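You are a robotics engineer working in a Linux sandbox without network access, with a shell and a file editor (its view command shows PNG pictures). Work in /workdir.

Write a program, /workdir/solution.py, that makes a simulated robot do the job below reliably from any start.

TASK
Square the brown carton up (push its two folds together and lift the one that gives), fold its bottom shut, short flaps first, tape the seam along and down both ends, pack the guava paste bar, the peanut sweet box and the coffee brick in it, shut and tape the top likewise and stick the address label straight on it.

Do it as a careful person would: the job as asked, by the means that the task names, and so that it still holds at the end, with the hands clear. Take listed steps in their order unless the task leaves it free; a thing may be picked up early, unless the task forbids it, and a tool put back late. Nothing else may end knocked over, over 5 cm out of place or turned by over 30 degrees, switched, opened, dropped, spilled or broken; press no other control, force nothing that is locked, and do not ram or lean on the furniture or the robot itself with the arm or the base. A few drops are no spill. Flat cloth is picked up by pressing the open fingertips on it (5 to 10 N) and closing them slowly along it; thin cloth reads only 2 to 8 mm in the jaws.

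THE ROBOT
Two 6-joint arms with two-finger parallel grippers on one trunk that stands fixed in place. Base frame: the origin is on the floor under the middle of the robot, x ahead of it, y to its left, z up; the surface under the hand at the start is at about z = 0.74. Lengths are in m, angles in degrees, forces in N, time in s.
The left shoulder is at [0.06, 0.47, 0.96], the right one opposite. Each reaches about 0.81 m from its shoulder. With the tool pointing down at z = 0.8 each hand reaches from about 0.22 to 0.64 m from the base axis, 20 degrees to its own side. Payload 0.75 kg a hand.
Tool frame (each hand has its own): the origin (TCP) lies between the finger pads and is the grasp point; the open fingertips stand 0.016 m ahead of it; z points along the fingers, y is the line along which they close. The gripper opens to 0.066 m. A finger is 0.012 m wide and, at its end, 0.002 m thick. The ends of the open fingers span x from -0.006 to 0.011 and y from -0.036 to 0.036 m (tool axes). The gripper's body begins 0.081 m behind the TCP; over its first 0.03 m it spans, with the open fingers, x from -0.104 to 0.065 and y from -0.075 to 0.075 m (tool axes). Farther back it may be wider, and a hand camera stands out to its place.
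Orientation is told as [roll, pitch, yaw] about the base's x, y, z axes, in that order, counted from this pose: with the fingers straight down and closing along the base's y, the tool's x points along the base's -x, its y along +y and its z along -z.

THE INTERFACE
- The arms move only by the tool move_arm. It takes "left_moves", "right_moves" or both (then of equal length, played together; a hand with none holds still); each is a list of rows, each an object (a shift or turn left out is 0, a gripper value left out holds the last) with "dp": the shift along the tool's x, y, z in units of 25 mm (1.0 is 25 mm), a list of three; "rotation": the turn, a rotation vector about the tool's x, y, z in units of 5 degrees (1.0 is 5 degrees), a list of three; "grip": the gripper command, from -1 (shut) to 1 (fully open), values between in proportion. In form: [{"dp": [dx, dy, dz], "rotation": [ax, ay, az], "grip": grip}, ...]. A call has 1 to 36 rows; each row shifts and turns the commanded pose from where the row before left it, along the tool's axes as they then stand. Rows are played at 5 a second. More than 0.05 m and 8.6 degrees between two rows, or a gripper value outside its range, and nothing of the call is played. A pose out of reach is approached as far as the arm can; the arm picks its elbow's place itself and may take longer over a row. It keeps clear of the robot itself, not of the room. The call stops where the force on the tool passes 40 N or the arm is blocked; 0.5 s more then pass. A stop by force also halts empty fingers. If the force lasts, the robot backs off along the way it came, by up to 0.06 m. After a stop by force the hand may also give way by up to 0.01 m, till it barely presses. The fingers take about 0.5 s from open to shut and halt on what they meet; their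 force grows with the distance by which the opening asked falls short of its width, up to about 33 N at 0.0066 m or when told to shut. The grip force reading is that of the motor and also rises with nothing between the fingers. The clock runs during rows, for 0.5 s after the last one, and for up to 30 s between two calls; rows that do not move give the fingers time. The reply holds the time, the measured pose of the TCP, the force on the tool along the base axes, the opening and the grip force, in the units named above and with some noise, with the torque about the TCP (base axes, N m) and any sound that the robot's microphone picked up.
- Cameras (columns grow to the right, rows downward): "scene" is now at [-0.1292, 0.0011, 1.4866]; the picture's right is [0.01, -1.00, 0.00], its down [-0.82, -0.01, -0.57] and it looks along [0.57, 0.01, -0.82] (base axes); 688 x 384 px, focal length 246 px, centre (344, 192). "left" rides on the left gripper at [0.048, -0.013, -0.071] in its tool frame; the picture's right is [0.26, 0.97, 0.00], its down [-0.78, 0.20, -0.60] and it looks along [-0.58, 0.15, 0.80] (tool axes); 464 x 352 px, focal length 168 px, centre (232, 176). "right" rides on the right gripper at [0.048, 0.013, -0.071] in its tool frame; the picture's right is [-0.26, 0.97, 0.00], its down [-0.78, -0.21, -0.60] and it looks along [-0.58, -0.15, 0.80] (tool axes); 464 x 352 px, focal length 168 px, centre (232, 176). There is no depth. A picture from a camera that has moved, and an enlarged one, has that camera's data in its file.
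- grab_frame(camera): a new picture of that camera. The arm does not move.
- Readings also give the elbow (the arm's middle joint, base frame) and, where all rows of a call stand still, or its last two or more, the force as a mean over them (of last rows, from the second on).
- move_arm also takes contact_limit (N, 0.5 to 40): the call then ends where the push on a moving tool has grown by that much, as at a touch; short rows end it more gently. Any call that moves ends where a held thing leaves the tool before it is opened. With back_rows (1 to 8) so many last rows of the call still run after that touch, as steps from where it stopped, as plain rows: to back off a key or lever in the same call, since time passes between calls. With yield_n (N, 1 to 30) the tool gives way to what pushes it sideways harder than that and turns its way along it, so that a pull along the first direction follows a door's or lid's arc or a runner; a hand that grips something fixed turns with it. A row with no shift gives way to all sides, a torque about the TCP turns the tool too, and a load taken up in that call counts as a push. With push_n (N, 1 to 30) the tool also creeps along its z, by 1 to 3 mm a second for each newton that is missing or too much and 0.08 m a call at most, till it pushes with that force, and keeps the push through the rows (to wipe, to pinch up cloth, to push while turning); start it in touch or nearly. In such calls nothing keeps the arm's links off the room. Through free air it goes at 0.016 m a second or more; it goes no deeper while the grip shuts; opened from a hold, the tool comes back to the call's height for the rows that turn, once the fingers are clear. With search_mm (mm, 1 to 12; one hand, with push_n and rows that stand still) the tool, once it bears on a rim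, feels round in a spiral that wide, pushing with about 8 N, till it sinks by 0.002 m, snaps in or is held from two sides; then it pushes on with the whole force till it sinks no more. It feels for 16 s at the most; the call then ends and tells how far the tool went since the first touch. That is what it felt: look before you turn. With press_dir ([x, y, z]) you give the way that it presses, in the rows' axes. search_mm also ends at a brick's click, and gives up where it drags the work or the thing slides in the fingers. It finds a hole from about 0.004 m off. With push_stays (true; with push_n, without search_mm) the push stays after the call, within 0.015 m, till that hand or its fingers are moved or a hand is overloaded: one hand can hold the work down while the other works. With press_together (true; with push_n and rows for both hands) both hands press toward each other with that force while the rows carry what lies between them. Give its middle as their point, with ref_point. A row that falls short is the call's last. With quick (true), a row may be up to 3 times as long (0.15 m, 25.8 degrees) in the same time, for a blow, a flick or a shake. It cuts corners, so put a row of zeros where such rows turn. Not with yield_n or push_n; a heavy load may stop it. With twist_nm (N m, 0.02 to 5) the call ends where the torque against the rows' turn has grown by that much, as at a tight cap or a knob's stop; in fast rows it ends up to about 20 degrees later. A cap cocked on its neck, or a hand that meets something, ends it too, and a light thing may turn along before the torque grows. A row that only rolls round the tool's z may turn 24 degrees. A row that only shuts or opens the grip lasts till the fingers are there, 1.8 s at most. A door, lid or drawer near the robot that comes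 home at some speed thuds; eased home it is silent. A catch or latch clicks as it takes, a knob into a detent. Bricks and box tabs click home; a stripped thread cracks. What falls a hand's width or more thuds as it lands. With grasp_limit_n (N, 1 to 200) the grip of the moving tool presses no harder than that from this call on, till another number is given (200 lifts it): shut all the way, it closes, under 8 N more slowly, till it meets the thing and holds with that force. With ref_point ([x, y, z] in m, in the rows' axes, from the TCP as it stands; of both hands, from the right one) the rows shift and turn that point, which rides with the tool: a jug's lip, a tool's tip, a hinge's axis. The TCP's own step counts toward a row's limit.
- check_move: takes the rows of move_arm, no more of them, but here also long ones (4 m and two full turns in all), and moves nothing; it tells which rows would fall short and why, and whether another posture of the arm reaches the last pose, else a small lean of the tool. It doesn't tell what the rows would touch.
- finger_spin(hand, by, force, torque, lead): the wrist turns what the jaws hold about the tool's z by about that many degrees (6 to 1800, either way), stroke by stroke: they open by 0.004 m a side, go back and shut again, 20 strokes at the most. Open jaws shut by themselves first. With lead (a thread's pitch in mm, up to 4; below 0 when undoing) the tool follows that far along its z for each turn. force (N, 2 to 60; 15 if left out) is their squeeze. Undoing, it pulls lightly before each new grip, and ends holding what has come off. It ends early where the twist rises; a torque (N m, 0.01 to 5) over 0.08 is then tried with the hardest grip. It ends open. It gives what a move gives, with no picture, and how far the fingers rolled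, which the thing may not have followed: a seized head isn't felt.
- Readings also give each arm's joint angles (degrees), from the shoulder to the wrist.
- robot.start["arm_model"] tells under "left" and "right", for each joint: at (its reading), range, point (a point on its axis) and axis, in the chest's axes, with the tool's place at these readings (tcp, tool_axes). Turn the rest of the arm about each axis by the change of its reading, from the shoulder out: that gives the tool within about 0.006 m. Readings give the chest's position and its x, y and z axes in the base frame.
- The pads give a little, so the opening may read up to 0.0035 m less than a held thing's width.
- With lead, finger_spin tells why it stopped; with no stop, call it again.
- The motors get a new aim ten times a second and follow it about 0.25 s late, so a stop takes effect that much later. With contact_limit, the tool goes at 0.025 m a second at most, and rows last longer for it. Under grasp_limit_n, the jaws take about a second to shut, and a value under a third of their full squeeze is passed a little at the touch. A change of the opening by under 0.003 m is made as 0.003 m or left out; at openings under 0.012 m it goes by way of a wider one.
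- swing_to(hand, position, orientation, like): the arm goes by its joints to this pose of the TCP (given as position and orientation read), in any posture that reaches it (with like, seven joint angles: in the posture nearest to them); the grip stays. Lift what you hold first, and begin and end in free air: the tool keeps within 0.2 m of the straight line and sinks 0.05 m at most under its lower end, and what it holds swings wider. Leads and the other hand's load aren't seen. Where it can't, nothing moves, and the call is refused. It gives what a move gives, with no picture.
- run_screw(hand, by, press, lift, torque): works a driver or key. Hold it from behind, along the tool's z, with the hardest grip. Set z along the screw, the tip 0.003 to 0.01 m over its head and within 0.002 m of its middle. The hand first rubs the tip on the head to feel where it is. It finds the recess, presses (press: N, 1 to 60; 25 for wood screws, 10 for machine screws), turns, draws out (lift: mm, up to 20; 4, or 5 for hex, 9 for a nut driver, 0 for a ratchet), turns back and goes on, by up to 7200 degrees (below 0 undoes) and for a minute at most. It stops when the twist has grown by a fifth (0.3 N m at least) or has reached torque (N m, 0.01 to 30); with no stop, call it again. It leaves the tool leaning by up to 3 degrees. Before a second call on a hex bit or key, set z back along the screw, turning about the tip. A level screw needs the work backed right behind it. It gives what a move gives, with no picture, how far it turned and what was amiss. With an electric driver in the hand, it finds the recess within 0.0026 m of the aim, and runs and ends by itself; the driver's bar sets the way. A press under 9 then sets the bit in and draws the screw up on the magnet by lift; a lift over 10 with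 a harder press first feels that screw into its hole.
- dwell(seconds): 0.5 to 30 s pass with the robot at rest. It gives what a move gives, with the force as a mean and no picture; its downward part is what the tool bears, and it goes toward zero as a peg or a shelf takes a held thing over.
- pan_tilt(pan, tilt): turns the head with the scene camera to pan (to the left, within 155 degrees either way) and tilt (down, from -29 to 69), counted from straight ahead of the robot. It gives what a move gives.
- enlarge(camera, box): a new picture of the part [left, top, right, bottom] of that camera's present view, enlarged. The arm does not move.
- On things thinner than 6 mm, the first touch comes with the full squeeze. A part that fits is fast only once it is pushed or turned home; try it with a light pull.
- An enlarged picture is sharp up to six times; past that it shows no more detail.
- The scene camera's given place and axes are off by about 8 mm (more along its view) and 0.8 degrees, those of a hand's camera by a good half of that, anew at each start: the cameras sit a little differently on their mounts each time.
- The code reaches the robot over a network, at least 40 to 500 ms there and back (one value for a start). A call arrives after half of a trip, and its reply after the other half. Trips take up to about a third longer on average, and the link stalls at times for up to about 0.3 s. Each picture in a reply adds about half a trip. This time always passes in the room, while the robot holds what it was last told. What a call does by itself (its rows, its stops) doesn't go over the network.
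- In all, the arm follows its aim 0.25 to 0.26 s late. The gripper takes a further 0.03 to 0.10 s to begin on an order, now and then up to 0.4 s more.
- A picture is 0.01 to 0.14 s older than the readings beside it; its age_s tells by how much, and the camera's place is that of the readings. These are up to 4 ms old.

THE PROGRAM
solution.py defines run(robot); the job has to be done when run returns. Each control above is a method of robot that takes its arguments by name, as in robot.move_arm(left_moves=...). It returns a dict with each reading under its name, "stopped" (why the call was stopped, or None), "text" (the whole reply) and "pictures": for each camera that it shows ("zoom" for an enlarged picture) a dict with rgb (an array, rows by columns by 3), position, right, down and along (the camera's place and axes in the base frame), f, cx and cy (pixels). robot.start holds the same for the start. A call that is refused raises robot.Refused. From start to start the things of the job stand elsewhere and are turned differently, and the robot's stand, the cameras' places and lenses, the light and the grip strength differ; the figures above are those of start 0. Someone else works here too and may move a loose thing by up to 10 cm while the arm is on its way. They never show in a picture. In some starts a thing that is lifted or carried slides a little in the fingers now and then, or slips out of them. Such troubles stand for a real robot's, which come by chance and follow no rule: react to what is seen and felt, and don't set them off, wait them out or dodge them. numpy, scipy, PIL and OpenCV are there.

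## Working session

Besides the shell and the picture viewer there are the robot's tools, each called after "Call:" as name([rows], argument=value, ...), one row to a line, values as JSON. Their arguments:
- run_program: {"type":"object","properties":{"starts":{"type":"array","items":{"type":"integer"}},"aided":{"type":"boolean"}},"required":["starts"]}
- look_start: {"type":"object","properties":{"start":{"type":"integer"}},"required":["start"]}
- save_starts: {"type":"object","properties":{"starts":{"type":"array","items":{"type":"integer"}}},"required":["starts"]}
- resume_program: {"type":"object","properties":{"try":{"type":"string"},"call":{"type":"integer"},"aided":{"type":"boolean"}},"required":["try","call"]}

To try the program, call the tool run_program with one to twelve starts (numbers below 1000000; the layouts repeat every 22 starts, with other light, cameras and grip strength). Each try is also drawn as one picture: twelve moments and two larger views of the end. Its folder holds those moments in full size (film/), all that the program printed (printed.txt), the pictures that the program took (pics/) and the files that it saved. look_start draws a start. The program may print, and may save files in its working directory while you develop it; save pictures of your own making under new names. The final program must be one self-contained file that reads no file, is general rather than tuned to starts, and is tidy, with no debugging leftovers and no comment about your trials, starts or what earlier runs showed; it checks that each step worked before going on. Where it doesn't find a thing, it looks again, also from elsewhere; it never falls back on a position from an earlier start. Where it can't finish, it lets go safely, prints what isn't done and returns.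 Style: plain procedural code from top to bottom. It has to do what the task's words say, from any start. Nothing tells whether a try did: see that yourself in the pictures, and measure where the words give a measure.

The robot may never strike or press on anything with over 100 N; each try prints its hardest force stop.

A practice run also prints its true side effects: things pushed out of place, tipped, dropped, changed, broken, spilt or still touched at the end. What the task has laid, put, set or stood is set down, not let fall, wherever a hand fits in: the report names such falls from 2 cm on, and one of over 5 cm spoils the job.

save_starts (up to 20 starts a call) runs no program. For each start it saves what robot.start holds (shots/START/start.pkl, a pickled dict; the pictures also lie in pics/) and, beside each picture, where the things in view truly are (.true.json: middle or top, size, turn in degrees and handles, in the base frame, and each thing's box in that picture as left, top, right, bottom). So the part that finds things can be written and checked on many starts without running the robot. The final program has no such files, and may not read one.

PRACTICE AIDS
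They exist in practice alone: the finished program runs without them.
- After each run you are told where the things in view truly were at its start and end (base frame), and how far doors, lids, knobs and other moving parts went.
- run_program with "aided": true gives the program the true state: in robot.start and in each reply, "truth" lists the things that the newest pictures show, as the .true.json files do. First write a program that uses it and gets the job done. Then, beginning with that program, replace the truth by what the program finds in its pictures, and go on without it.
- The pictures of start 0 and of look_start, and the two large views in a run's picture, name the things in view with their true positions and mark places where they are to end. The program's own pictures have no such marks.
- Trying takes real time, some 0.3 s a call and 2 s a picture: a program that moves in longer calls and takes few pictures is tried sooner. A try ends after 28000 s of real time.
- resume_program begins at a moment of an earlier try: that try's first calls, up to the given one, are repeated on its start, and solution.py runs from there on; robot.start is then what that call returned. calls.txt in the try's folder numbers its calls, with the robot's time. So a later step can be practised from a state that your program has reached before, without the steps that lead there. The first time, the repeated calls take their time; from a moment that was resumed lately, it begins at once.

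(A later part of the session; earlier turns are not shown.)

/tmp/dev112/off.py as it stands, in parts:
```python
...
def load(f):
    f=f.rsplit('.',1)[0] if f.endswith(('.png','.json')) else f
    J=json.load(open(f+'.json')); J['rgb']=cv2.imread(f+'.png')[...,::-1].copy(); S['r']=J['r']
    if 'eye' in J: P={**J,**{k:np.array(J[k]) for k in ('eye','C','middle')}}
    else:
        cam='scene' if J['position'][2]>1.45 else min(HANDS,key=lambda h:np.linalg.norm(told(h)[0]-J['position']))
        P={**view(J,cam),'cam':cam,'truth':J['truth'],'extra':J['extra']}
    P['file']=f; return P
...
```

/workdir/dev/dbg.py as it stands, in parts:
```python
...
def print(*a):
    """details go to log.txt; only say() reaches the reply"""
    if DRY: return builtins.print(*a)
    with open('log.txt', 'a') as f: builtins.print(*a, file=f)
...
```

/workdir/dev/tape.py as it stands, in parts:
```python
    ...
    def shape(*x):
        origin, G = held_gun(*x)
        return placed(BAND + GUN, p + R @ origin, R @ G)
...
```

Call:
run_program(starts=[3001,3002,3003,3004,3005,3006,3007,3008,3009,3010,3011,3012])

```text
start 3001: the program ran to its end; ended at 1085 s after 647 calls; force stops 0; side effects: none; picture: runs/151_start3001/film.png
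truly, at the start (base frame, m): guava paste bar middle [0.417, 0.5, 0.759], turned 121.0 degrees; brown carton inside top [0.443, 0.081, 0.828], turned -89.0 degrees; peanut sweet box middle [0.413, 0.354, 0.759], turned 125.0 degrees; coffee brick middle [0.624, 0.364, 0.761], turned 2.0 degrees; address label middle [0.45, -0.482, 0.815], turned -89.0 degrees; brown carton back bottom flap middle [0.397, -0.09, 0.752], turned to 0.0 degrees (shut 90.0, open 0.0); brown carton front bottom flap middle [0.394, 0.08, 0.742], turned to 0.0 degrees (shut 90.0, open 0.0); brown carton left bottom flap middle [0.397, 0.115, 0.749], turned to 0.0 degrees (shut 90.0, open 0.0); brown carton back wall middle [0.491, -0.088, 0.752], turned to 178.0 degrees (shut 90.0, open 0.0); brown carton left wall middle [0.487, 0.117, 0.749], turned to 2.0 degrees (shut 90.0, open 0.0); brown carton back top flap middle [0.585, -0.086, 0.752], turned to 0.0 degrees (shut 90.0, open 0.0); brown carton left top flap middle [0.577, 0.119, 0.749], turned to 0.0 degrees (shut 90.0, open 0.0); red tape gun middle [0.507, -0.276, 0.769], turned 10.0 degrees; brown carton front top flap middle [0.581, 0.084, 0.742], turned to 0.0 degrees (shut 90.0, open 0.0)
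truly, at the end (base frame, m): brown carton middle [0.472, 0.041, 0.792], turned -23.0 degrees; guava paste bar middle [0.528, -0.057, 0.766], turned 68.0 degrees; brown carton inside top [0.438, -0.039, 0.748], turned -23.0 degrees; peanut sweet box middle [0.365, 0.005, 0.766], turned 62.0 degrees; coffee brick middle [0.446, -0.033, 0.764], turned 67.0 degrees; address label middle [0.434, -0.083, 0.845], turned -113.0 degrees; label feeder middle [0.476, -0.482, 0.777], turned -89.0 degrees; red tape gun middle [0.513, -0.277, 0.769], turned 9.0 degrees
truly, parts that move: brown carton back bottom flap turns from 90 (shut) to 0 (open) degrees: 0 at the start, 0 to 90.4 on the way, 90 at the end; brown carton front bottom flap turns from 90 (shut) to 0 (open) degrees: 0 at the start, -1.2 to 90.3 on the way, 90 at the end; brown carton left bottom flap turns from 90 (shut) to 0 (open) degrees: 0 at the start, 0 to 144 on the way, 89.7 at the end; brown carton back wall turns from 90 (shut) to 0 (open) degrees: 178 at the start, 45 to 178 on the way, 90.2 at the end; brown carton left wall turns from 90 (shut) to 0 (open) degrees: 2 at the start, 2 to 135 on the way, 89.8 at the end; brown carton back top flap turns from 90 (shut) to 0 (open) degrees: 0 at the start, -2.3 to 90.3 on the way, 90.1 at the end; brown carton left top flap turns from 90 (shut) to 0 (open) degrees: 0 at the start, 0 to 128 on the way, 89.9 at the end; brown carton front top flap turns from 90 (shut) to 0 (open) degrees: 0 at the start, -1 to 90.3 on the way, 90.2 at the end
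The carton is packed, taped and labelled.

start 3002: the program ran to its end; ended at 1009 s after 659 calls; force stops 0; side effects: none; picture: runs/151_start3002/film.png
truly, at the start (base frame, m): brown carton middle [0.367, 0.118, 0.742], turned -64.0 degrees; guava paste bar middle [0.294, 0.388, 0.759], turned 45.0 degrees; brown carton inside top [0.327, 0.099, 0.828], turned -64.0 degrees; peanut sweet box middle [0.406, 0.364, 0.759], turned -98.0 degrees; coffee brick middle [0.606, 0.372, 0.761], turned 27.0 degrees; address label middle [0.601, -0.431, 0.815], turned -90.0 degrees; brown carton back bottom flap middle [0.359, -0.075, 0.752], turned to 0.0 degrees (shut 90.0, open 0.0); brown carton back wall middle [0.443, -0.034, 0.752], turned to 178.0 degrees (shut 90.0, open 0.0); brown carton front bottom flap middle [0.283, 0.077, 0.742], turned to 0.0 degrees (shut 90.0, open 0.0); brown carton left bottom flap middle [0.271, 0.11, 0.749], turned to 0.0 degrees (shut 90.0, open 0.0); brown carton back top flap middle [0.527, 0.008, 0.752], turned to 0.0 degrees (shut 90.0, open 0.0); brown carton left wall middle [0.351, 0.15, 0.749], turned to 2.0 degrees (shut 90.0, open 0.0); brown carton left top flap middle [0.432, 0.19, 0.749], turned to 0.0 degrees (shut 90.0, open 0.0); red tape gun middle [0.383, -0.267, 0.769], turned -6.0 degrees; brown carton front top flap middle [0.451, 0.16, 0.742], turned to 0.0 degrees (shut 90.0, open 0.0); leaflet middle [0.712, -0.026, 0.873], turned -91.0 degrees
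truly, at the end (base frame, m): brown carton middle [0.472, 0.044, 0.792], turned -24.0 degrees; guava paste bar middle [0.527, -0.055, 0.766], turned -115.0 degrees; brown carton inside top [0.437, -0.035, 0.748], turned -24.0 degrees; peanut sweet box middle [0.371, 0.006, 0.766], turned -114.0 degrees; coffee brick middle [0.448, -0.024, 0.766], turned 68.0 degrees; address label middle [0.432, -0.076, 0.845], turned -113.0 degrees; red tape gun middle [0.396, -0.276, 0.769], turned -10.0 degrees; label feeder middle [0.627, -0.432, 0.777], turned -90.0 degrees
truly, parts that move: brown carton back bottom flap turns from 90 (shut) to 0 (open) degrees: 0 at the start, -0.4 to 90.3 on the way, 90 at the end; brown carton back wall turns from 90 (shut) to 0 (open) degrees: 178 at the start, 45 to 178 on the way, 90.4 at the end; brown carton front bottom flap turns from 90 (shut) to 0 (open) degrees: 0 at the start, -1.3 to 90.3 on the way, 90 at the end; brown carton left bottom flap turns from 90 (shut) to 0 (open) degrees: 0 at the start, 0 to 143.2 on the way, 89.7 at the end; brown carton back top flap turns from 90 (shut) to 0 (open) degrees: 0 at the start, -3.4 to 90.3 on the way, 90.2 at the end; brown carton left wall turns from 90 (shut) to 0 (open) degrees: 2 at the start, 2 to 135 on the way, 89.6 at the end; brown carton left top flap turns from 90 (shut) to 0 (open) degrees: 0 at the start, 0 to 128 on the way, 89.9 at the end; brown carton front top flap turns from 90 (shut) to 0 (open) degrees: 0 at the start, -1.5 to 90.3 on the way, 90.2 at the end
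The carton is packed, taped and labelled.

start 3003: the program ran to its end; ended at 943 s after 651 calls; force stops 1, the hardest at 41 N; side effects: none; picture: runs/151_start3003/film.png
truly, at the start (base frame, m): guava paste bar middle [0.347, 0.32, 0.759], turned -57.0 degrees; brown carton inside top [0.394, 0.102, 0.828], turned -99.0 degrees; peanut sweet box middle [0.452, 0.329, 0.759], turned 97.0 degrees; coffee brick middle [0.564, 0.356, 0.761], turned -80.0 degrees; address label middle [0.635, -0.432, 0.815], turned -101.0 degrees; brown carton back bottom flap middle [0.318, -0.058, 0.752], turned to 0.0 degrees (shut 90.0, open 0.0); brown carton back wall middle [0.411, -0.073, 0.752], turned to 178.0 degrees (shut 90.0, open 0.0); brown carton left bottom flap middle [0.355, 0.144, 0.749], turned to 0.0 degrees (shut 90.0, open 0.0); brown carton front bottom flap middle [0.346, 0.11, 0.742], turned to 0.0 degrees (shut 90.0, open 0.0); brown carton back top flap middle [0.503, -0.089, 0.752], turned to 0.0 degrees (shut 90.0, open 0.0); brown carton left wall middle [0.444, 0.129, 0.749], turned to 2.0 degrees (shut 90.0, open 0.0); brown carton front top flap middle [0.531, 0.079, 0.742], turned to 0.0 degrees (shut 90.0, open 0.0); brown carton left top flap middle [0.533, 0.114, 0.749], turned to 0.0 degrees (shut 90.0, open 0.0); red tape gun middle [0.427, -0.281, 0.769], turned 2.0 degrees; leaflet middle [0.723, 0.114, 0.873], turned -89.0 degrees
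truly, at the end (base frame, m): brown carton middle [0.467, 0.038, 0.792], turned -23.0 degrees; guava paste bar middle [0.52, -0.062, 0.766], turned -114.0 degrees; brown carton inside top [0.433, -0.042, 0.748], turned -23.0 degrees; peanut sweet box middle [0.358, 0.006, 0.766], turned 65.0 degrees; coffee brick middle [0.437, -0.03, 0.764], turned 67.0 degrees; address label middle [0.421, -0.074, 0.845], turned -113.0 degrees; red tape gun middle [0.426, -0.281, 0.769], turned 1.0 degrees; label feeder middle [0.661, -0.437, 0.777], turned -101.0 degrees
truly, parts that move: brown carton back bottom flap turns from 90 (shut) to 0 (open) degrees: 0 at the start, 0 to 90.3 on the way, 90 at the end; brown carton back wall turns from 90 (shut) to 0 (open) degrees: 178 at the start, 45 to 178 on the way, 90.1 at the end; brown carton left bottom flap turns from 90 (shut) to 0 (open) degrees: 0 at the start, 0 to 143.8 on the way, 89.7 at the end; brown carton front bottom flap turns from 90 (shut) to 0 (open) degrees: 0 at the start, 0 to 90.3 on the way, 90 at the end; brown carton back top flap turns from 90 (shut) to 0 (open) degrees: 0 at the start, -1.2 to 90.3 on the way, 90.1 at the end; brown carton left wall turns from 90 (shut) to 0 (open) degrees: 2 at the start, 2 to 135 on the way, 89.9 at the end; brown carton front top flap turns from 90 (shut) to 0 (open) degrees: 0 at the start, -1.3 to 90.3 on the way, 90.2 at the end; brown carton left top flap turns from 90 (shut) to 0 (open) degrees: 0 at the start, 0 to 129.2 on the way, 89.9 at the end
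The carton is packed, taped and labelled.

start 3004: the program ran to its end; ended at 1072 s after 656 calls; force stops 0; side effects: none; picture: runs/151_start3004/film.png
truly, at the start (base frame, m): guava paste bar middle [0.324, 0.396, 0.759], turned -70.0 degrees; brown carton inside top [0.422, 0.143, 0.828], turned -115.0 degrees; peanut sweet box middle [0.518, 0.358, 0.759], turned -118.0 degrees; coffee brick middle [0.649, 0.38, 0.761], turned 68.0 degrees; address label middle [0.481, -0.452, 0.815], turned -85.0 degrees; brown carton back wall middle [0.39, -0.03, 0.752], turned to 178.0 degrees (shut 90.0, open 0.0); brown carton back bottom flap middle [0.305, 0.01, 0.752], turned to 0.0 degrees (shut 90.0, open 0.0); brown carton back top flap middle [0.476, -0.07, 0.752], turned to 0.0 degrees (shut 90.0, open 0.0); brown carton left bottom flap middle [0.395, 0.194, 0.749], turned to 0.0 degrees (shut 90.0, open 0.0); brown carton front bottom flap middle [0.377, 0.164, 0.742], turned to 0.0 degrees (shut 90.0, open 0.0); brown carton left wall middle [0.477, 0.156, 0.749], turned to 2.0 degrees (shut 90.0, open 0.0); brown carton front top flap middle [0.547, 0.084, 0.742], turned to 0.0 degrees (shut 90.0, open 0.0); brown carton left top flap middle [0.558, 0.118, 0.749], turned to 0.0 degrees (shut 90.0, open 0.0); red tape gun middle [0.517, -0.26, 0.769], turned 1.0 degrees; leaflet middle [0.72, 0.053, 0.873], turned -96.0 degrees
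truly, at the end (base frame, m): brown carton middle [0.464, 0.043, 0.792], turned -23.0 degrees; guava paste bar middle [0.514, -0.056, 0.766], turned -115.0 degrees; brown carton inside top [0.43, -0.037, 0.748], turned -23.0 degrees; peanut sweet box middle [0.352, 0.004, 0.766], turned -112.0 degrees; coffee brick middle [0.439, -0.024, 0.764], turned -110.0 degrees; address label middle [0.422, -0.074, 0.845], turned -112.0 degrees; label feeder middle [0.507, -0.45, 0.777], turned -85.0 degrees
truly, parts that move: brown carton back wall turns from 90 (shut) to 0 (open) degrees: 178 at the start, 45 to 178 on the way, 90.6 at the end; brown carton back bottom flap turns from 90 (shut) to 0 (open) degrees: 0 at the start, 0 to 90.3 on the way, 90 at the end; brown carton back top flap turns from 90 (shut) to 0 (open) degrees: 0 at the start, -1.7 to 90.3 on the way, 90.2 at the end; brown carton left bottom flap turns from 90 (shut) to 0 (open) degrees: 0 at the start, 0 to 144 on the way, 89.7 at the end; brown carton front bottom flap turns from 90 (shut) to 0 (open) degrees: 0 at the start, 0 to 90.3 on the way, 90 at the end; brown carton left wall turns from 90 (shut) to 0 (open) degrees: 2 at the start, 2 to 135 on the way, 89.4 at the end; brown carton front top flap turns from 90 (shut) to 0 (open) degrees: 0 at the start, -1.5 to 90.3 on the way, 90.2 at the end; brown carton left top flap turns from 90 (shut) to 0 (open) degrees: 0 at the start, 0 to 130.1 on the way, 89.9 at the end
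The carton is packed, taped and labelled.

start 3005: the program ran to its end; ended at 1033 s after 726 calls; force stops 0; side effects: none; picture: runs/151_start3005/film.png
truly, at the start (base frame, m): guava paste bar middle [0.297, 0.402, 0.759], turned 87.0 degrees; brown carton inside top [0.405, 0.11, 0.828], turned -90.0 degrees; peanut sweet box middle [0.451, 0.366, 0.759], turned -149.0 degrees; coffee brick middle [0.603, 0.367, 0.761], turned -43.0 degrees; address label middle [0.525, -0.43, 0.815], turned -90.0 degrees; brown carton back bottom flap middle [0.356, -0.06, 0.752], turned to 0.0 degrees (shut 90.0, open 0.0); brown carton back wall middle [0.45, -0.06, 0.752], turned to 178.0 degrees (shut 90.0, open 0.0); brown carton front bottom flap middle [0.356, 0.11, 0.742], turned to 0.0 degrees (shut 90.0, open 0.0); brown carton left bottom flap middle [0.36, 0.145, 0.749], turned to 0.0 degrees (shut 90.0, open 0.0); brown carton left wall middle [0.45, 0.145, 0.749], turned to 2.0 degrees (shut 90.0, open 0.0); brown carton back top flap middle [0.544, -0.06, 0.752], turned to 0.0 degrees (shut 90.0, open 0.0); brown carton left top flap middle [0.54, 0.145, 0.749], turned to 0.0 degrees (shut 90.0, open 0.0); red tape gun middle [0.449, -0.276, 0.769], turned 2.0 degrees; brown carton front top flap middle [0.544, 0.11, 0.742], turned to 0.0 degrees (shut 90.0, open 0.0)
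truly, at the end (base frame, m): brown carton middle [0.461, 0.041, 0.792], turned -23.0 degrees; guava paste bar middle [0.514, -0.045, 0.766], turned 66.0 degrees; brown carton inside top [0.428, -0.039, 0.748], turned -23.0 degrees; peanut sweet box middle [0.363, 0.012, 0.766], turned 67.0 degrees; coffee brick middle [0.436, -0.021, 0.764], turned 67.0 degrees; address label middle [0.42, -0.07, 0.845], turned -112.0 degrees; label feeder middle [0.551, -0.43, 0.777], turned -90.0 degrees; red tape gun middle [0.447, -0.277, 0.769], turned 2.0 degrees
truly, parts that move: brown carton back bottom flap turns from 90 (shut) to 0 (open) degrees: 0 at the start, 0 to 90.3 on the way, 90 at the end; brown carton back wall turns from 90 (shut) to 0 (open) degrees: 178 at the start, 45 to 178 on the way, 90.2 at the end; brown carton front bottom flap turns from 90 (shut) to 0 (open) degrees: 0 at the start, 0 to 90.3 on the way, 90 at the end; brown carton left bottom flap turns from 90 (shut) to 0 (open) degrees: 0 at the start, 0 to 143.9 on the way, 89.7 at the end; brown carton left wall turns from 90 (shut) to 0 (open) degrees: 2 at the start, 2 to 135 on the way, 89.8 at the end; brown carton back top flap turns from 90 (shut) to 0 (open) degrees: 0 at the start, -2.5 to 90.3 on the way, 90.2 at the end; brown carton left top flap turns from 90 (shut) to 0 (open) degrees: 0 at the start, 0 to 128.1 on the way, 89.9 at the end; brown carton front top flap turns from 90 (shut) to 0 (open) degrees: 0 at the start, -1.2 to 90.3 on the way, 90.2 at the end
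The carton is packed, taped and labelled.

start 3006: the program ran to its end; ended at 1024 s after 609 calls; force stops 0; side effects: none; picture: runs/151_start3006/film.png
truly, at the start (base frame, m): brown carton middle [0.47, 0.082, 0.742], turned -97.0 degrees; guava paste bar middle [0.367, 0.407, 0.759], turned 110.0 degrees; brown carton inside top [0.426, 0.087, 0.828], turned -97.0 degrees; peanut sweet box middle [0.501, 0.428, 0.759], turned 81.0 degrees; coffee brick middle [0.641, 0.323, 0.761], turned -129.0 degrees; address label middle [0.456, -0.474, 0.815], turned -66.0 degrees; brown carton back bottom flap middle [0.357, -0.075, 0.752], turned to 0.0 degrees (shut 90.0, open 0.0); brown carton back wall middle [0.45, -0.087, 0.752], turned to 178.0 degrees (shut 90.0, open 0.0); brown carton front bottom flap middle [0.377, 0.093, 0.742], turned to 0.0 degrees (shut 90.0, open 0.0); brown carton left bottom flap middle [0.385, 0.128, 0.749], turned to 0.0 degrees (shut 90.0, open 0.0); brown carton left wall middle [0.475, 0.117, 0.749], turned to 2.0 degrees (shut 90.0, open 0.0); brown carton back top flap middle [0.543, -0.098, 0.752], turned to 0.0 degrees (shut 90.0, open 0.0); brown carton left top flap middle [0.564, 0.106, 0.749], turned to 0.0 degrees (shut 90.0, open 0.0); brown carton front top flap middle [0.564, 0.07, 0.742], turned to 0.0 degrees (shut 90.0, open 0.0)
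truly, at the end (base frame, m): brown carton middle [0.471, 0.043, 0.792], turned -24.0 degrees; guava paste bar middle [0.519, -0.06, 0.766], turned 65.0 degrees; brown carton inside top [0.435, -0.036, 0.748], turned -24.0 degrees; peanut sweet box middle [0.361, 0.01, 0.766], turned 64.0 degrees; coffee brick middle [0.445, -0.022, 0.764], turned -114.0 degrees; address label middle [0.424, -0.08, 0.845], turned -114.0 degrees; label feeder middle [0.48, -0.464, 0.777], turned -66.0 degrees
truly, parts that move: brown carton back bottom flap turns from 90 (shut) to 0 (open) degrees: 0 at the start, 0 to 90.4 on the way, 90 at the end; brown carton back wall turns from 90 (shut) to 0 (open) degrees: 178 at the start, 45 to 178 on the way, 89.9 at the end; brown carton front bottom flap turns from 90 (shut) to 0 (open) degrees: 0 at the start, 0 to 90.3 on the way, 90 at the end; brown carton left bottom flap turns from 90 (shut) to 0 (open) degrees: 0 at the start, 0 to 143.1 on the way, 89.7 at the end; brown carton left wall turns from 90 (shut) to 0 (open) degrees: 2 at the start, 2 to 135 on the way, 90.1 at the end; brown carton back top flap turns from 90 (shut) to 0 (open) degrees: 0 at the start, -3.6 to 90.3 on the way, 90.1 at the end; brown carton left top flap turns from 90 (shut) to 0 (open) degrees: 0 at the start, 0 to 128.8 on the way, 89.9 at the end; brown carton front top flap turns from 90 (shut) to 0 (open) degrees: 0 at the start, -1.5 to 90.3 on the way, 90.2 at the end
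The carton is packed, taped and labelled.

start 3007: the program ran to its end; ended at 1211 s after 641 calls; force stops 0; side effects: none; picture: runs/151_start3007/film.png
truly, at the start (base frame, m): guava paste bar middle [0.323, 0.377, 0.759], turned 45.0 degrees; brown carton inside top [0.405, 0.11, 0.828], turned -90.0 degrees; peanut sweet box middle [0.44, 0.335, 0.759], turned -94.0 degrees; coffee brick middle [0.635, 0.339, 0.761], turned -147.0 degrees; address label middle [0.525, -0.43, 0.815], turned -90.0 degrees; brown carton back bottom flap middle [0.356, -0.06, 0.752], turned to 0.0 degrees (shut 90.0, open 0.0); brown carton left bottom flap middle [0.36, 0.145, 0.749], turned to 0.0 degrees (shut 90.0, open 0.0); brown carton left wall middle [0.45, 0.145, 0.749], turned to 2.0 degrees (shut 90.0, open 0.0); brown carton back wall middle [0.45, -0.06, 0.752], turned to 178.0 degrees (shut 90.0, open 0.0); brown carton front bottom flap middle [0.356, 0.11, 0.742], turned to 0.0 degrees (shut 90.0, open 0.0); brown carton left top flap middle [0.54, 0.145, 0.749], turned to 0.0 degrees (shut 90.0, open 0.0); brown carton back top flap middle [0.544, -0.06, 0.752], turned to 0.0 degrees (shut 90.0, open 0.0); brown carton front top flap middle [0.544, 0.11, 0.742], turned to 0.0 degrees (shut 90.0, open 0.0); red tape gun middle [0.449, -0.276, 0.769], turned 2.0 degrees
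truly, at the end (base frame, m): brown carton middle [0.469, 0.043, 0.792], turned -23.0 degrees; guava paste bar middle [0.521, -0.056, 0.766], turned -109.0 degrees; brown carton inside top [0.435, -0.037, 0.748], turned -23.0 degrees; peanut sweet box middle [0.365, 0.001, 0.766], turned 71.0 degrees; coffee brick middle [0.443, -0.026, 0.764], turned -113.0 degrees; address label middle [0.423, -0.068, 0.845], turned -113.0 degrees; label feeder middle [0.551, -0.43, 0.777], turned -90.0 degrees; red tape gun middle [0.448, -0.277, 0.769], turned 2.0 degrees
truly, parts that move: brown carton back bottom flap turns from 90 (shut) to 0 (open) degrees: 0 at the start, 0 to 90.4 on the way, 90 at the end; brown carton left bottom flap turns from 90 (shut) to 0 (open) degrees: 0 at the start, 0 to 143.2 on the way, 89.7 at the end; brown carton left wall turns from 90 (shut) to 0 (open) degrees: 2 at the start, 2 to 135 on the way, 89.8 at the end; brown carton back wall turns from 90 (shut) to 0 (open) degrees: 178 at the start, 45 to 178 on the way, 90.2 at the end; brown carton front bottom flap turns from 90 (shut) to 0 (open) degrees: 0 at the start, -0.1 to 90.4 on the way, 90 at the end; brown carton left top flap turns from 90 (shut) to 0 (open) degrees: 0 at the start, 0 to 128.1 on the way, 89.9 at the end; brown carton back top flap turns from 90 (shut) to 0 (open) degrees: 0 at the start, -1.2 to 90.3 on the way, 90.1 at the end; brown carton front top flap turns from 90 (shut) to 0 (open) degrees: 0 at the start, -1.4 to 90.3 on the way, 90.2 at the end
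The carton is packed, taped and labelled.

start 3008: the program ran to its end; ended at 909 s after 636 calls; force stops 0; side effects: none; picture: runs/151_start3008/film.png
truly, at the start (base frame, m): brown carton middle [0.439, 0.136, 0.742], turned -76.0 degrees; guava paste bar middle [0.328, 0.4, 0.759], turned 175.0 degrees; brown carton inside top [0.396, 0.125, 0.828], turned -76.0 degrees; peanut sweet box middle [0.47, 0.376, 0.759], turned -97.0 degrees; coffee brick middle [0.618, 0.403, 0.761], turned -21.0 degrees; address label middle [0.487, -0.432, 0.815], turned -88.0 degrees; brown carton back bottom flap middle [0.39, -0.051, 0.752], turned to 0.0 degrees (shut 90.0, open 0.0); brown carton left wall middle [0.43, 0.17, 0.749], turned to 2.0 degrees (shut 90.0, open 0.0); brown carton left top flap middle [0.517, 0.193, 0.749], turned to 0.0 degrees (shut 90.0, open 0.0); brown carton front bottom flap middle [0.348, 0.113, 0.742], turned to 0.0 degrees (shut 90.0, open 0.0); brown carton back wall middle [0.481, -0.028, 0.752], turned to 178.0 degrees (shut 90.0, open 0.0); brown carton left bottom flap middle [0.343, 0.148, 0.749], turned to 0.0 degrees (shut 90.0, open 0.0); brown carton front top flap middle [0.53, 0.16, 0.742], turned to 0.0 degrees (shut 90.0, open 0.0); brown carton back top flap middle [0.572, -0.005, 0.752], turned to 0.0 degrees (shut 90.0, open 0.0); red tape gun middle [0.519, -0.255, 0.769], turned 5.0 degrees
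truly, at the end (base frame, m): brown carton middle [0.472, 0.045, 0.792], turned -23.0 degrees; guava paste bar middle [0.525, -0.057, 0.766], turned -117.0 degrees; brown carton inside top [0.439, -0.035, 0.748], turned -23.0 degrees; peanut sweet box middle [0.368, 0.01, 0.766], turned 71.0 degrees; coffee brick middle [0.447, -0.022, 0.764], turned 67.0 degrees; address label middle [0.43, -0.072, 0.845], turned -112.0 degrees; label feeder middle [0.513, -0.431, 0.777], turned -88.0 degrees
truly, parts that move: brown carton back bottom flap turns from 90 (shut) to 0 (open) degrees: 0 at the start, -0.4 to 90.4 on the way, 90 at the end; brown carton left wall turns from 90 (shut) to 0 (open) degrees: 2 at the start, 2 to 135 on the way, 89.9 at the end; brown carton left top flap turns from 90 (shut) to 0 (open) degrees: 0 at the start, 0 to 127.9 on the way, 89.9 at the end; brown carton front bottom flap turns from 90 (shut) to 0 (open) degrees: 0 at the start, -0.3 to 90.3 on the way, 90 at the end; brown carton back wall turns from 90 (shut) to 0 (open) degrees: 178 at the start, 45 to 178 on the way, 90.1 at the end; brown carton left bottom flap turns from 90 (shut) to 0 (open) degrees: 0 at the start, 0 to 144.3 on the way, 89.7 at the end; brown carton front top flap turns from 90 (shut) to 0 (open) degrees: 0 at the start, -1.5 to 90.3 on the way, 90.2 at the end; brown carton back top flap turns from 90 (shut) to 0 (open) degrees: 0 at the start, -1.7 to 90.3 on the way, 90.2 at the end
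The carton is packed, taped and labelled.

start 3009: the program ran to its end; ended at 991 s after 689 calls; force stops 1, the hardest at 40 N; side effects: none; picture: runs/151_start3009/film.png
truly, at the start (base frame, m): brown carton middle [0.442, 0.033, 0.742], turned -77.0 degrees; guava paste bar middle [0.387, 0.344, 0.759], turned -101.0 degrees; brown carton inside top [0.399, 0.023, 0.828], turned -77.0 degrees; peanut sweet box middle [0.527, 0.366, 0.759], turned -174.0 degrees; coffee brick middle [0.678, 0.248, 0.761], turned 118.0 degrees; address label middle [0.654, -0.488, 0.815], turned -122.0 degrees; brown carton back bottom flap middle [0.39, -0.153, 0.752], turned to 0.0 degrees (shut 90.0, open 0.0); brown carton left wall middle [0.434, 0.068, 0.749], turned to 2.0 degrees (shut 90.0, open 0.0); brown carton left bottom flap middle [0.347, 0.047, 0.749], turned to 0.0 degrees (shut 90.0, open 0.0); brown carton front bottom flap middle [0.351, 0.012, 0.742], turned to 0.0 degrees (shut 90.0, open 0.0); brown carton back wall middle [0.481, -0.132, 0.752], turned to 178.0 degrees (shut 90.0, open 0.0); brown carton left top flap middle [0.522, 0.088, 0.749], turned to 0.0 degrees (shut 90.0, open 0.0); brown carton front top flap middle [0.534, 0.055, 0.742], turned to 0.0 degrees (shut 90.0, open 0.0); brown carton back top flap middle [0.572, -0.111, 0.752], turned to 0.0 degrees (shut 90.0, open 0.0); red tape gun middle [0.535, -0.296, 0.769], turned -8.0 degrees
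truly, at the end (base frame, m): brown carton middle [0.466, 0.036, 0.792], turned -24.0 degrees; guava paste bar middle [0.52, -0.064, 0.766], turned -114.0 degrees; brown carton inside top [0.431, -0.044, 0.748], turned -24.0 degrees; peanut sweet box middle [0.358, 0.001, 0.766], turned -114.0 degrees; coffee brick middle [0.436, -0.031, 0.764], turned -113.0 degrees; address label middle [0.423, -0.08, 0.845], turned -114.0 degrees; label feeder middle [0.676, -0.502, 0.777], turned -122.0 degrees; red tape gun middle [0.534, -0.297, 0.769], turned -6.0 degrees
truly, parts that move: brown carton back bottom flap turns from 90 (shut) to 0 (open) degrees: 0 at the start, 0 to 90.3 on the way, 90 at the end; brown carton left wall turns from 90 (shut) to 0 (open) degrees: 2 at the start, 2 to 135 on the way, 90.4 at the end; brown carton left bottom flap turns from 90 (shut) to 0 (open) degrees: 0 at the start, 0 to 143.6 on the way, 89.7 at the end; brown carton front bottom flap turns from 90 (shut) to 0 (open) degrees: 0 at the start, 0 to 90.3 on the way, 90 at the end; brown carton back wall turns from 90 (shut) to 0 (open) degrees: 178 at the start, 45 to 178 on the way, 89.6 at the end; brown carton left top flap turns from 90 (shut) to 0 (open) degrees: 0 at the start, -0.7 to 128.2 on the way, 89.9 at the end; brown carton front top flap turns from 90 (shut) to 0 (open) degrees: 0 at the start, -1.4 to 90.3 on the way, 90.2 at the end; brown carton back top flap turns from 90 (shut) to 0 (open) degrees: 0 at the start, -1.4 to 90.3 on the way, 90.2 at the end
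The carton is packed, taped and labelled.

start 3010: the program ran to its end; ended at 1154 s after 691 calls; force stops 2, the hardest at 40 N; side effects: none; picture: runs/151_start3010/film.png
truly, at the start (base frame, m): guava paste bar middle [0.41, 0.29, 0.759], turned -177.0 degrees; brown carton inside top [0.379, 0.059, 0.828], turned -92.0 degrees; peanut sweet box middle [0.601, 0.38, 0.759], turned 136.0 degrees; coffee brick middle [0.697, 0.156, 0.761], turned -80.0 degrees; address label middle [0.548, -0.488, 0.815], turned -121.0 degrees; brown carton back bottom flap middle [0.324, -0.109, 0.752], turned to 0.0 degrees (shut 90.0, open 0.0); brown carton back wall middle [0.417, -0.112, 0.752], turned to 178.0 degrees (shut 90.0, open 0.0); brown carton left bottom flap middle [0.335, 0.096, 0.749], turned to 0.0 degrees (shut 90.0, open 0.0); brown carton left wall middle [0.425, 0.093, 0.749], turned to 2.0 degrees (shut 90.0, open 0.0); brown carton front bottom flap middle [0.33, 0.061, 0.742], turned to 0.0 degrees (shut 90.0, open 0.0); brown carton back top flap middle [0.511, -0.116, 0.752], turned to 0.0 degrees (shut 90.0, open 0.0); brown carton left top flap middle [0.515, 0.089, 0.749], turned to 0.0 degrees (shut 90.0, open 0.0); brown carton front top flap middle [0.517, 0.054, 0.742], turned to 0.0 degrees (shut 90.0, open 0.0); red tape gun middle [0.485, -0.306, 0.769], turned 6.0 degrees
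truly, at the end (base frame, m): brown carton middle [0.476, 0.037, 0.792], turned -25.0 degrees; guava paste bar middle [0.522, -0.067, 0.766], turned 68.0 degrees; brown carton inside top [0.44, -0.042, 0.748], turned -25.0 degrees; peanut sweet box middle [0.367, 0.0, 0.766], turned -110.0 degrees; coffee brick middle [0.449, -0.03, 0.764], turned 66.0 degrees; address label middle [0.428, -0.075, 0.845], turned -114.0 degrees; label feeder middle [0.57, -0.502, 0.777], turned -121.0 degrees; red tape gun middle [0.49, -0.309, 0.769], turned 4.0 degrees
truly, parts that move: brown carton back bottom flap turns from 90 (shut) to 0 (open) degrees: 0 at the start, -0.2 to 90.5 on the way, 90 at the end; brown carton back wall turns from 90 (shut) to 0 (open) degrees: 178 at the start, 45 to 178 on the way, 89.5 at the end; brown carton left bottom flap turns from 90 (shut) to 0 (open) degrees: 0 at the start, 0 to 144.3 on the way, 89.7 at the end; brown carton left wall turns from 90 (shut) to 0 (open) degrees: 2 at the start, 2 to 135 on the way, 90.5 at the end; brown carton front bottom flap turns from 90 (shut) to 0 (open) degrees: 0 at the start, -0.8 to 90.3 on the way, 90 at the end; brown carton back top flap turns from 90 (shut) to 0 (open) degrees: 0 at the start, -0.8 to 90.3 on the way, 90.2 at the end; brown carton left top flap turns from 90 (shut) to 0 (open) degrees: 0 at the start, 0 to 128 on the way, 89.9 at the end; brown carton front top flap turns from 90 (shut) to 0 (open) degrees: 0 at the start, -1.5 to 90.3 on the way, 90.2 at the end
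The carton is packed, taped and labelled.

start 3011: the program ran to its end; ended at 1172 s after 626 calls; force stops 0; side effects: none; picture: runs/151_start3011/film.png
truly, at the start (base frame, m): guava paste bar middle [0.407, 0.328, 0.759], turned 85.0 degrees; brown carton inside top [0.439, 0.077, 0.828], turned -90.0 degrees; peanut sweet box middle [0.533, 0.393, 0.759], turned 80.0 degrees; coffee brick middle [0.669, 0.314, 0.761], turned 0.0 degrees; address label middle [0.608, -0.496, 0.815], turned -87.0 degrees; brown carton back bottom flap middle [0.39, -0.093, 0.752], turned to 0.0 degrees (shut 90.0, open 0.0); brown carton back wall middle [0.484, -0.093, 0.752], turned to 178.0 degrees (shut 90.0, open 0.0); brown carton front bottom flap middle [0.39, 0.077, 0.742], turned to 0.0 degrees (shut 90.0, open 0.0); brown carton left bottom flap middle [0.394, 0.112, 0.749], turned to 0.0 degrees (shut 90.0, open 0.0); brown carton back top flap middle [0.578, -0.093, 0.752], turned to 0.0 degrees (shut 90.0, open 0.0); brown carton left wall middle [0.484, 0.112, 0.749], turned to 2.0 degrees (shut 90.0, open 0.0); brown carton front top flap middle [0.578, 0.077, 0.742], turned to 0.0 degrees (shut 90.0, open 0.0); red tape gun middle [0.514, -0.317, 0.769], turned 12.0 degrees; brown carton left top flap middle [0.574, 0.112, 0.749], turned to 0.0 degrees (shut 90.0, open 0.0)
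truly, at the end (base frame, m): brown carton middle [0.474, 0.037, 0.792], turned -22.0 degrees; guava paste bar middle [0.523, -0.06, 0.766], turned 70.0 degrees; brown carton inside top [0.442, -0.043, 0.748], turned -22.0 degrees; peanut sweet box middle [0.368, -0.002, 0.766], turned 68.0 degrees; coffee brick middle [0.447, -0.029, 0.764], turned 69.0 degrees; address label middle [0.438, -0.085, 0.845], turned -112.0 degrees; label feeder middle [0.634, -0.495, 0.777], turned -87.0 degrees; red tape gun middle [0.521, -0.322, 0.769], turned 5.0 degrees
truly, parts that move: brown carton back bottom flap turns from 90 (shut) to 0 (open) degrees: 0 at the start, -0.2 to 90.4 on the way, 90 at the end; brown carton back wall turns from 90 (shut) to 0 (open) degrees: 178 at the start, 45 to 178 on the way, 90.5 at the end; brown carton front bottom flap turns from 90 (shut) to 0 (open) degrees: 0 at the start, -0.4 to 90.3 on the way, 90 at the end; brown carton left bottom flap turns from 90 (shut) to 0 (open) degrees: 0 at the start, 0 to 143.6 on the way, 89.7 at the end; brown carton back top flap turns from 90 (shut) to 0 (open) degrees: 0 at the start, -1.9 to 90.3 on the way, 89.7 at the end; brown carton left wall turns from 90 (shut) to 0 (open) degrees: 2 at the start, 2 to 135 on the way, 89.5 at the end; brown carton front top flap turns from 90 (shut) to 0 (open) degrees: 0 at the start, -1.5 to 90.3 on the way, 90.2 at the end; brown carton left top flap turns from 90 (shut) to 0 (open) degrees: 0 at the start, 0 to 128 on the way, 89.9 at the end
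The carton is packed, taped and labelled.

start 3012: the program ran to its end; ended at 1085 s after 641 calls; force stops 0; side effects: none; picture: runs/151_start3012/film.png
truly, at the start (base frame, m): brown carton middle [0.45, 0.11, 0.742], turned -90.0 degrees; guava paste bar middle [0.335, 0.335, 0.759], turned -85.0 degrees; brown carton inside top [0.405, 0.11, 0.828], turned -90.0 degrees; peanut sweet box middle [0.44, 0.335, 0.759], turned -94.0 degrees; coffee brick middle [0.554, 0.435, 0.761], turned -74.0 degrees; address label middle [0.525, -0.43, 0.815], turned -90.0 degrees; brown carton back bottom flap middle [0.356, -0.06, 0.752], turned to 0.0 degrees (shut 90.0, open 0.0); brown carton front bottom flap middle [0.356, 0.11, 0.742], turned to 0.0 degrees (shut 90.0, open 0.0); brown carton back wall middle [0.45, -0.06, 0.752], turned to 178.0 degrees (shut 90.0, open 0.0); brown carton left bottom flap middle [0.36, 0.145, 0.749], turned to 0.0 degrees (shut 90.0, open 0.0); brown carton left wall middle [0.45, 0.145, 0.749], turned to 2.0 degrees (shut 90.0, open 0.0); brown carton back top flap middle [0.544, -0.06, 0.752], turned to 0.0 degrees (shut 90.0, open 0.0); brown carton front top flap middle [0.544, 0.11, 0.742], turned to 0.0 degrees (shut 90.0, open 0.0); brown carton left top flap middle [0.54, 0.145, 0.749], turned to 0.0 degrees (shut 90.0, open 0.0); red tape gun middle [0.449, -0.276, 0.769], turned 2.0 degrees
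truly, at the end (base frame, m): brown carton middle [0.467, 0.039, 0.792], turned -23.0 degrees; guava paste bar middle [0.515, -0.063, 0.766], turned -113.0 degrees; brown carton inside top [0.434, -0.041, 0.748], turned -23.0 degrees; peanut sweet box middle [0.358, 0.0, 0.766], turned 71.0 degrees; coffee brick middle [0.441, -0.026, 0.764], turned 68.0 degrees; address label middle [0.422, -0.074, 0.845], turned -112.0 degrees; label feeder middle [0.551, -0.43, 0.777], turned -90.0 degrees; red tape gun middle [0.451, -0.276, 0.769], turned 1.0 degrees
truly, parts that move: brown carton back bottom flap turns from 90 (shut) to 0 (open) degrees: 0 at the start, 0 to 90.3 on the way, 90 at the end; brown carton front bottom flap turns from 90 (shut) to 0 (open) degrees: 0 at the start, 0 to 90.3 on the way, 90 at the end; brown carton back wall turns from 90 (shut) to 0 (open) degrees: 178 at the start, 45 to 178 on the way, 89.7 at the end; brown carton left bottom flap turns from 90 (shut) to 0 (open) degrees: 0 at the start, 0 to 143.4 on the way, 89.7 at the end; brown carton left wall turns from 90 (shut) to 0 (open) degrees: 2 at the start, 2 to 135 on the way, 90.3 at the end; brown carton back top flap turns from 90 (shut) to 0 (open) degrees: 0 at the start, -0.7 to 90.3 on the way, 90.2 at the end; brown carton front top flap turns from 90 (shut) to 0 (open) degrees: 0 at the start, -1.5 to 90.3 on the way, 90.2 at the end; brown carton left top flap turns from 90 (shut) to 0 (open) degrees: 0 at the start, 0 to 128.1 on the way, 89.9 at the end
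The carton is packed, taped and labelled.
```

```bash
cd /workdir/dev; cat k88.py; head -5 ../runs/151_start3010/calls.txt; ls ../runs/151_start3010/film; cat mont.py
python3 - <<'E'
import glob,json,re,os
import numpy as np
for s in range(3001,3013):
    R=f'/workdir/runs/151_start{s}/pics/'
    fs=sorted(f for f in os.listdir(R) if f.endswith('.png'))
    far=[fs[i+1] for i,f in enumerate(fs[:-1]) if f.endswith('_right.png') and int(f[:3])>20 and json.load(open(R+fs[i+1][:-4]+'.json'))['position'][2]<1.3]
    guns=[f for i,f in enumerate(fs[:-1]) if f.endswith('_right.png') and int(f[:3])>20 and json.load(open(R+fs[i+1][:-4]+'.json'))['position'][2]>1.3]
    print(s,'far',far,'gun looks',guns,'last',fs[-1])
E
```

```text
import sys,glob
# one letter per call, with the duration of slow moves
for st in sys.argv[1:]:
    L=[l.split() for l in open('../runs/%s/calls.txt'%st)]; t0=0; out=''
    for c in L:
        t=float(c[1]); d=t-t0; t0=t
        out+={'move_arm':'m','swing_to':'S','enlarge':'e','grab_frame':'G','dwell':'d'}.get(c[3],'?')+('(%.0f)'%d if d>4 and c[3]=='move_arm' else '')
        if int(c[0])%50==0: out+=' #%s '%c[0]
    print(st,out,'\n')
1 1.2 s pan_tilt
2 3.3 s swing_to
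3 5.5 s swing_to
4 5.8 s grab_frame
5 6.3 s grab_frame
00_0s.png
01_48s.png
02_96s.png
03_126s.png
04_192s.png
05_300s.png
06_469s.png
07_544s.png
08_645s.png
09_750s.png
10_1005s.png
11_1154s.png
import sys
from PIL import Image, ImageDraw
def mont(files, out, cols=2, w=None):
    ims=[Image.open(f).convert('RGB') for f in files]
    if w: ims=[im.resize((w,int(im.height*w/im.width)),Image.LANCZOS) for im in ims]
    W=max(i.width for i in ims); H=max(i.height for i in ims)
    M=Image.new('RGB',(W*min(cols,len(ims)),H*((len(ims)+cols-1)//cols)))
    for k,(im,f) in enumerate(zip(ims,files)):
        ImageDraw.Draw(im).text((3,3),f.split('/')[-1],fill=(255,255,0))
        M.paste(im,((k%cols)*W,(k//cols)*H))
    M.save(out)
if __name__=='__main__':
    mont(sys.argv[4:], sys.argv[1], int(sys.argv[2]), int(sys.argv[3]) or None)
3001 far ['320_zoom.png', '603_zoom.png'] gun looks ['252_right.png', '540_right.png'] last 699_zoom.png
3002 far ['319_zoom.png', '615_zoom.png'] gun looks ['252_right.png', '554_right.png'] last 710_zoom.png
3003 far ['324_zoom.png', '608_zoom.png'] gun looks ['260_right.png', '544_right.png'] last 699_zoom.png
3004 far ['322_zoom.png', '612_zoom.png'] gun looks ['253_right.png', '547_right.png'] last 707_zoom.png
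3005 far ['300_zoom.png', '682_zoom.png'] gun looks ['232_right.png', '621_right.png'] last 777_zoom.png
3006 far ['285_zoom.png', '568_zoom.png'] gun looks ['217_right.png', '501_right.png'] last 660_zoom.png
3007 far ['318_zoom.png', '595_zoom.png'] gun looks ['253_right.png', '533_right.png'] last 692_zoom.png
3008 far ['301_zoom.png', '588_zoom.png'] gun looks ['231_right.png', '522_right.png'] last 686_zoom.png
3009 far ['351_zoom.png', '643_zoom.png'] gun looks ['287_right.png', '577_right.png'] last 737_zoom.png
3010 far ['328_zoom.png', '644_zoom.png'] gun looks ['261_right.png', '580_right.png'] last 739_zoom.png
3011 far ['300_zoom.png', '580_zoom.png'] gun looks ['236_right.png', '515_right.png'] last 677_zoom.png
3012 far ['300_zoom.png', '596_zoom.png'] gun looks ['235_right.png', '532_right.png'] last 692_zoom.png
```

```bash
cd /workdir/dev; cat > chk.py <<'E'
"""chk.py RUN : /tmp/far.png (far walls, flattened; bottom and top) and /tmp/end.png (last close-ups) of a tidy run"""
import glob,json,os,sys,cv2
import numpy as np
run=sys.argv[1]; fars=[]; ends=[]
def tag(im,t):
    im=im.copy(); cv2.putText(im,t,(4,14),0,0.45,(0,255,255),1); return im
def grid(ims,cols):
    ims=ims+[np.zeros_like(ims[0])]*(-len(ims)%cols)
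    return np.vstack([np.hstack(ims[i:i+cols]) for i in range(0,len(ims),cols)])
for D in sorted(glob.glob(f'/workdir/runs/{run}_start*')):
    s=D.split('start')[-1]; R=D+'/pics/'
    fs=sorted(f for f in os.listdir(R) if f.endswith('.png'))
    far=[fs[i+1] for i,f in enumerate(fs[:-1]) if f.endswith('_right.png') and int(f[:3])>20 and json.load(open(R+fs[i+1][:-4]+'.json'))['position'][2]<1.3]
    guns=[f[:3] for i,f in enumerate(fs[:-1]) if f.endswith('_right.png') and int(f[:3])>20 and json.load(open(R+fs[i+1][:-4]+'.json'))['position'][2]>1.3]
    print(s,'far',[f[:3] for f in far],'gun looks',guns)
    for f in far:
        im=cv2.imread(R+f); im=(255*(im/255.)**0.6).astype(np.uint8)
        fars.append(tag(cv2.resize(im,(232,176),interpolation=cv2.INTER_AREA),s+' '+f[:3]))
    im=cv2.imread(R+fs[-1]); h,w=im.shape[:2]
    ends.append(tag(cv2.resize(im[:,int(w*.16):int(w*.84)],(348,286),interpolation=cv2.INTER_AREA),s))
cv2.imwrite('/tmp/far.png',grid(fars,6)); cv2.imwrite('/tmp/end.png',grid(ends,4))
E
python3 chk.py 151 >/dev/null; python3 k88.py 151_start3003 151_start3009 151_start3010 151_start3005
```

```text
151_start3003 ?SSGGGemdeem(5)deem(6)deemdeemdeem(6)deem(7)deem(6)SSGeeGeeGeeGee #50 GeeSSmemmmmSmmSGeeGeeGeeGeeGeeSSmemmmmmmmSmmSGeeSS #100 memmmmmmmmmmmmmmmmmmmmm(8)mmmmmmSmSGeeGeeSSmemmmmm(6)mmm #150 eeSSmemmmmmdmmmSmSeSSmemm(5)mmmmmmSmmSeSSmemmmmmmmmm(7)m #200 mmSmmSeGeeSmemmmmmem(7)SmemmmeeGem(4)mmmmmmmmmmmmSmmmmmm #250 mmmmmmmm(8)mmmmmmmmmm(5)mmmmmmmmSmmSGeeeeSmGemmSeSSmemmm #300 mmm(7)mmmmmSmmSeeGeeSmmemmmmmSdGemmemmmmSmGSeGeeSmmem #350 mmmmSdGemmemmmmSmGSeGeeSmmemmmmmmmmSdGemmemmmmSmGS #400 eSSmemmmmmdmmmmSmmSeSSmemmmm(4)mmmmmSmmSeSSmemm(5)mmmmmm #450 SmmSeSSmemmmmmmmmm(7)mmmSmmSeGeeSmemmmmmem(6)SSmemmmeeGe #500 m(4)mmmmmmmmmmmmmmmSmmmmmmmmmmmm(8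)mmmmmmmmmm(5)mmmmmmmmSmm #550 SGeeeeSmGemmSeSSmemmmmmSmmSeGeeSmmemmmmeem(4)mmmemmmm #600 mmmSmmmmmmmmmSmmSeeSmmmmmmmmmmmmmmmmmmmmmmmmmmmSee #650  

151_start3009 ?SSGGGemdeem(5)deem(6)deemdeemdeem(6)deem(6)deem(6)SSGeeGeeGeeGee #50 GeeSSmemmmmmmmSmmSGeeSSmemmmmmmmmmmmmSmmSGeeGeeGee #100 GeeGeeSSmemmmmmmmmmmmmmmmmmmmmm(8)mmmmmmSmSGeeGeeSSme #150 mmmmm(6)mmmeeSSmemmmmmdmmmSmSeSSmemm(5)mmmmmmSmmSeSSmemm #200 mmmmmmSmmSeSSmemmmmmmmmm(7)mmmSmmSeGeeSmemmmmmem(6)Smemm #250 meeGem(4)mmmmmmmmmmmmSmmmmmmmmmmmmmm(8)mmmmmmmmmm(4)mmmmmmm #300 mSmmSGeeeeSmGemmSeSSmemmmmmm(7)mmmmmSmmSeeGeeSmmemmmm #350 mmmmSdGemmemmmmSmGSeGeeSmmemmmmmSdGemmemmmmSmGSeGe #400 eSmemmmSGeeSmmemmmmmSdGemmemmmmSmGSeSSmemmmmmdmmmm #450 SmmSeSSmemmmm(4)mmmmmSmmSeSSmemm(5)mmmmmmSmmSeSSmemmmmmm #500 mmm(7)mmmSmmSeGeeSmemmmmmem(6)SmemmmeeGem(4)mmmmmmmmmmmmmmm #550 Smmmmmmmmmmmmmm(8)mmmmmmmmmm(4)mmmmmmmmSmmSGeeeeSmGemmSe #600 SSmemmmmmmmSmmSeGeeSmmmemmmmeemmmmemmmmmmmSmmmmmmm #650 mmSmmSeeSmmmmmmmmmmmmmmmmmmmmmmmmmmmSee 

151_start3010 ?SSGGGemdeem(6)deem(7)deemdeemdeem(7)deem(6)deem(6)SSGeeGeeGeeGee #50 GeeSSmemmmmSmmSGeeGeeGeeGeeGeeSSmemmmmmmmSmmSGeeSS #100 memmmmmmmmmmmmmmmmmmmmm(8)mmmmmmSmSGeeGeeSSmemmmmm(6)mmm #150 eeSSmemmmmmdmmmSmSeSSmemm(5)mmmmmmSmmSeSSmemmmmmmmmm(8)m #200 mmSmmSeGeeSmemmmmmem(7)SmemmmeeGem(4)mmmmmmmmmmmmmmmmSmm #250 mmmmmmmmmmmm(8)mmmmmmmmmmmSSmm(5)m(5)mmmmmmeeeSmGemmSGeeeSS #300 memmmmmm(7)mmmmmSmmSeeGeeSmmemmmmmSdGemmemmmmSmGSeGee #350 SmmemmmmmmSeSmGSGeeSmmemmmmmmmmSdGemmemmmmSmGSeGee #400 Smemm(5)mSGeeSmmemmmmmmmmSdGemmemmmmSmGSeSSmemmmmmdmm #450 mmSmmSeSSmemmmm(5)mmmmmSmmSeSSmemm(5)mmmmmmSmmSeSSmemmmm #500 mmmmm(8)mmmSmmSeGeeSmemmmmmem(7)SmemmmeeGem(5)mmmmmmmmmmmmm #550 mmmSmmmmmmmmmmmm(8)mmmmmmmmmm(5)mmmmmmmmSmmSGeeeeSmGemmS #600 eSSmemmmmmmmmSmmSeGeeSmmmemmmmeemmmmemmmmmmmSmmmmm #650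 mmmmSmmSeeSmmmmmmmmmmmmmmmmmmmmmmmmmmmSee 

151_start3005 ?SSGGGemdeem(5)deem(6)deemdeemdeem(6)deem(7)deem(6)SSGeeGeeGeeGee #50 GeeSSmemmmmmmmSmmSGeeSSmemmmmmmmmmmmmmmmmmmmmm(8)mmmm #100 mmSmSGeeGeeSSmemmmmm(5)mmmeeSSmemmmmmdmmmSmSeSSmemm(4)mm #150 mmmmSmmSeSSmemmmmmmmmm(7)mmmSmmSeGeeSmemmmmmem(6)Smemmme #200 eGem(4)mmmmmmmmmmmmmmSmmmmmmmmmmmmmm(8)mmmmmmmmmm(5)mmmmmmm #250 mSmmSGeeeeSmGemmSeSSmemmmmmmSmmSeSSmemmmmmm(7)mmmmmSm #300 mSeeGeeSmmemmmmmSdGemmemmmmSmGSeGeeSmmeemmmmmSdGem #350 memmmmSmGSeGeeSmmemmSeSdGeeSmemmmSGeeSmmemmmmmSdGe #400 mmemmmmSmGSeSSmemmmmmdmmmmSmmSeSSmemmmmmmSmmSeSSme #450 mmmmmmmmSmmSeSSmemmmmmmSmmSeSSmemmmmmmmmSmmSeSSmem #500 mmm(4)mmmmmSmmSeSSmemm(5)mmmmmmSmmSeSSmemmmmmmmmm(7)mmmSmmS #550 eGeeSmemmmmmem(6)SmemmmeeGem(4)mmmmmmmmmmmSmmmmmmmmmmmmm #600 m(8)mmmmmmmmmm(5)mmmmmmmmSmmSGeeeeSmGemmSeSSmemmmmmmmmSm #650 mSeGeeSmmemmmmeem(4)mmmmemmmmmmmSmmmmmmmmmSmmSeeSmmmm #700 mmmmmmmmmmmmmmmmmmmmmmmSee 
```

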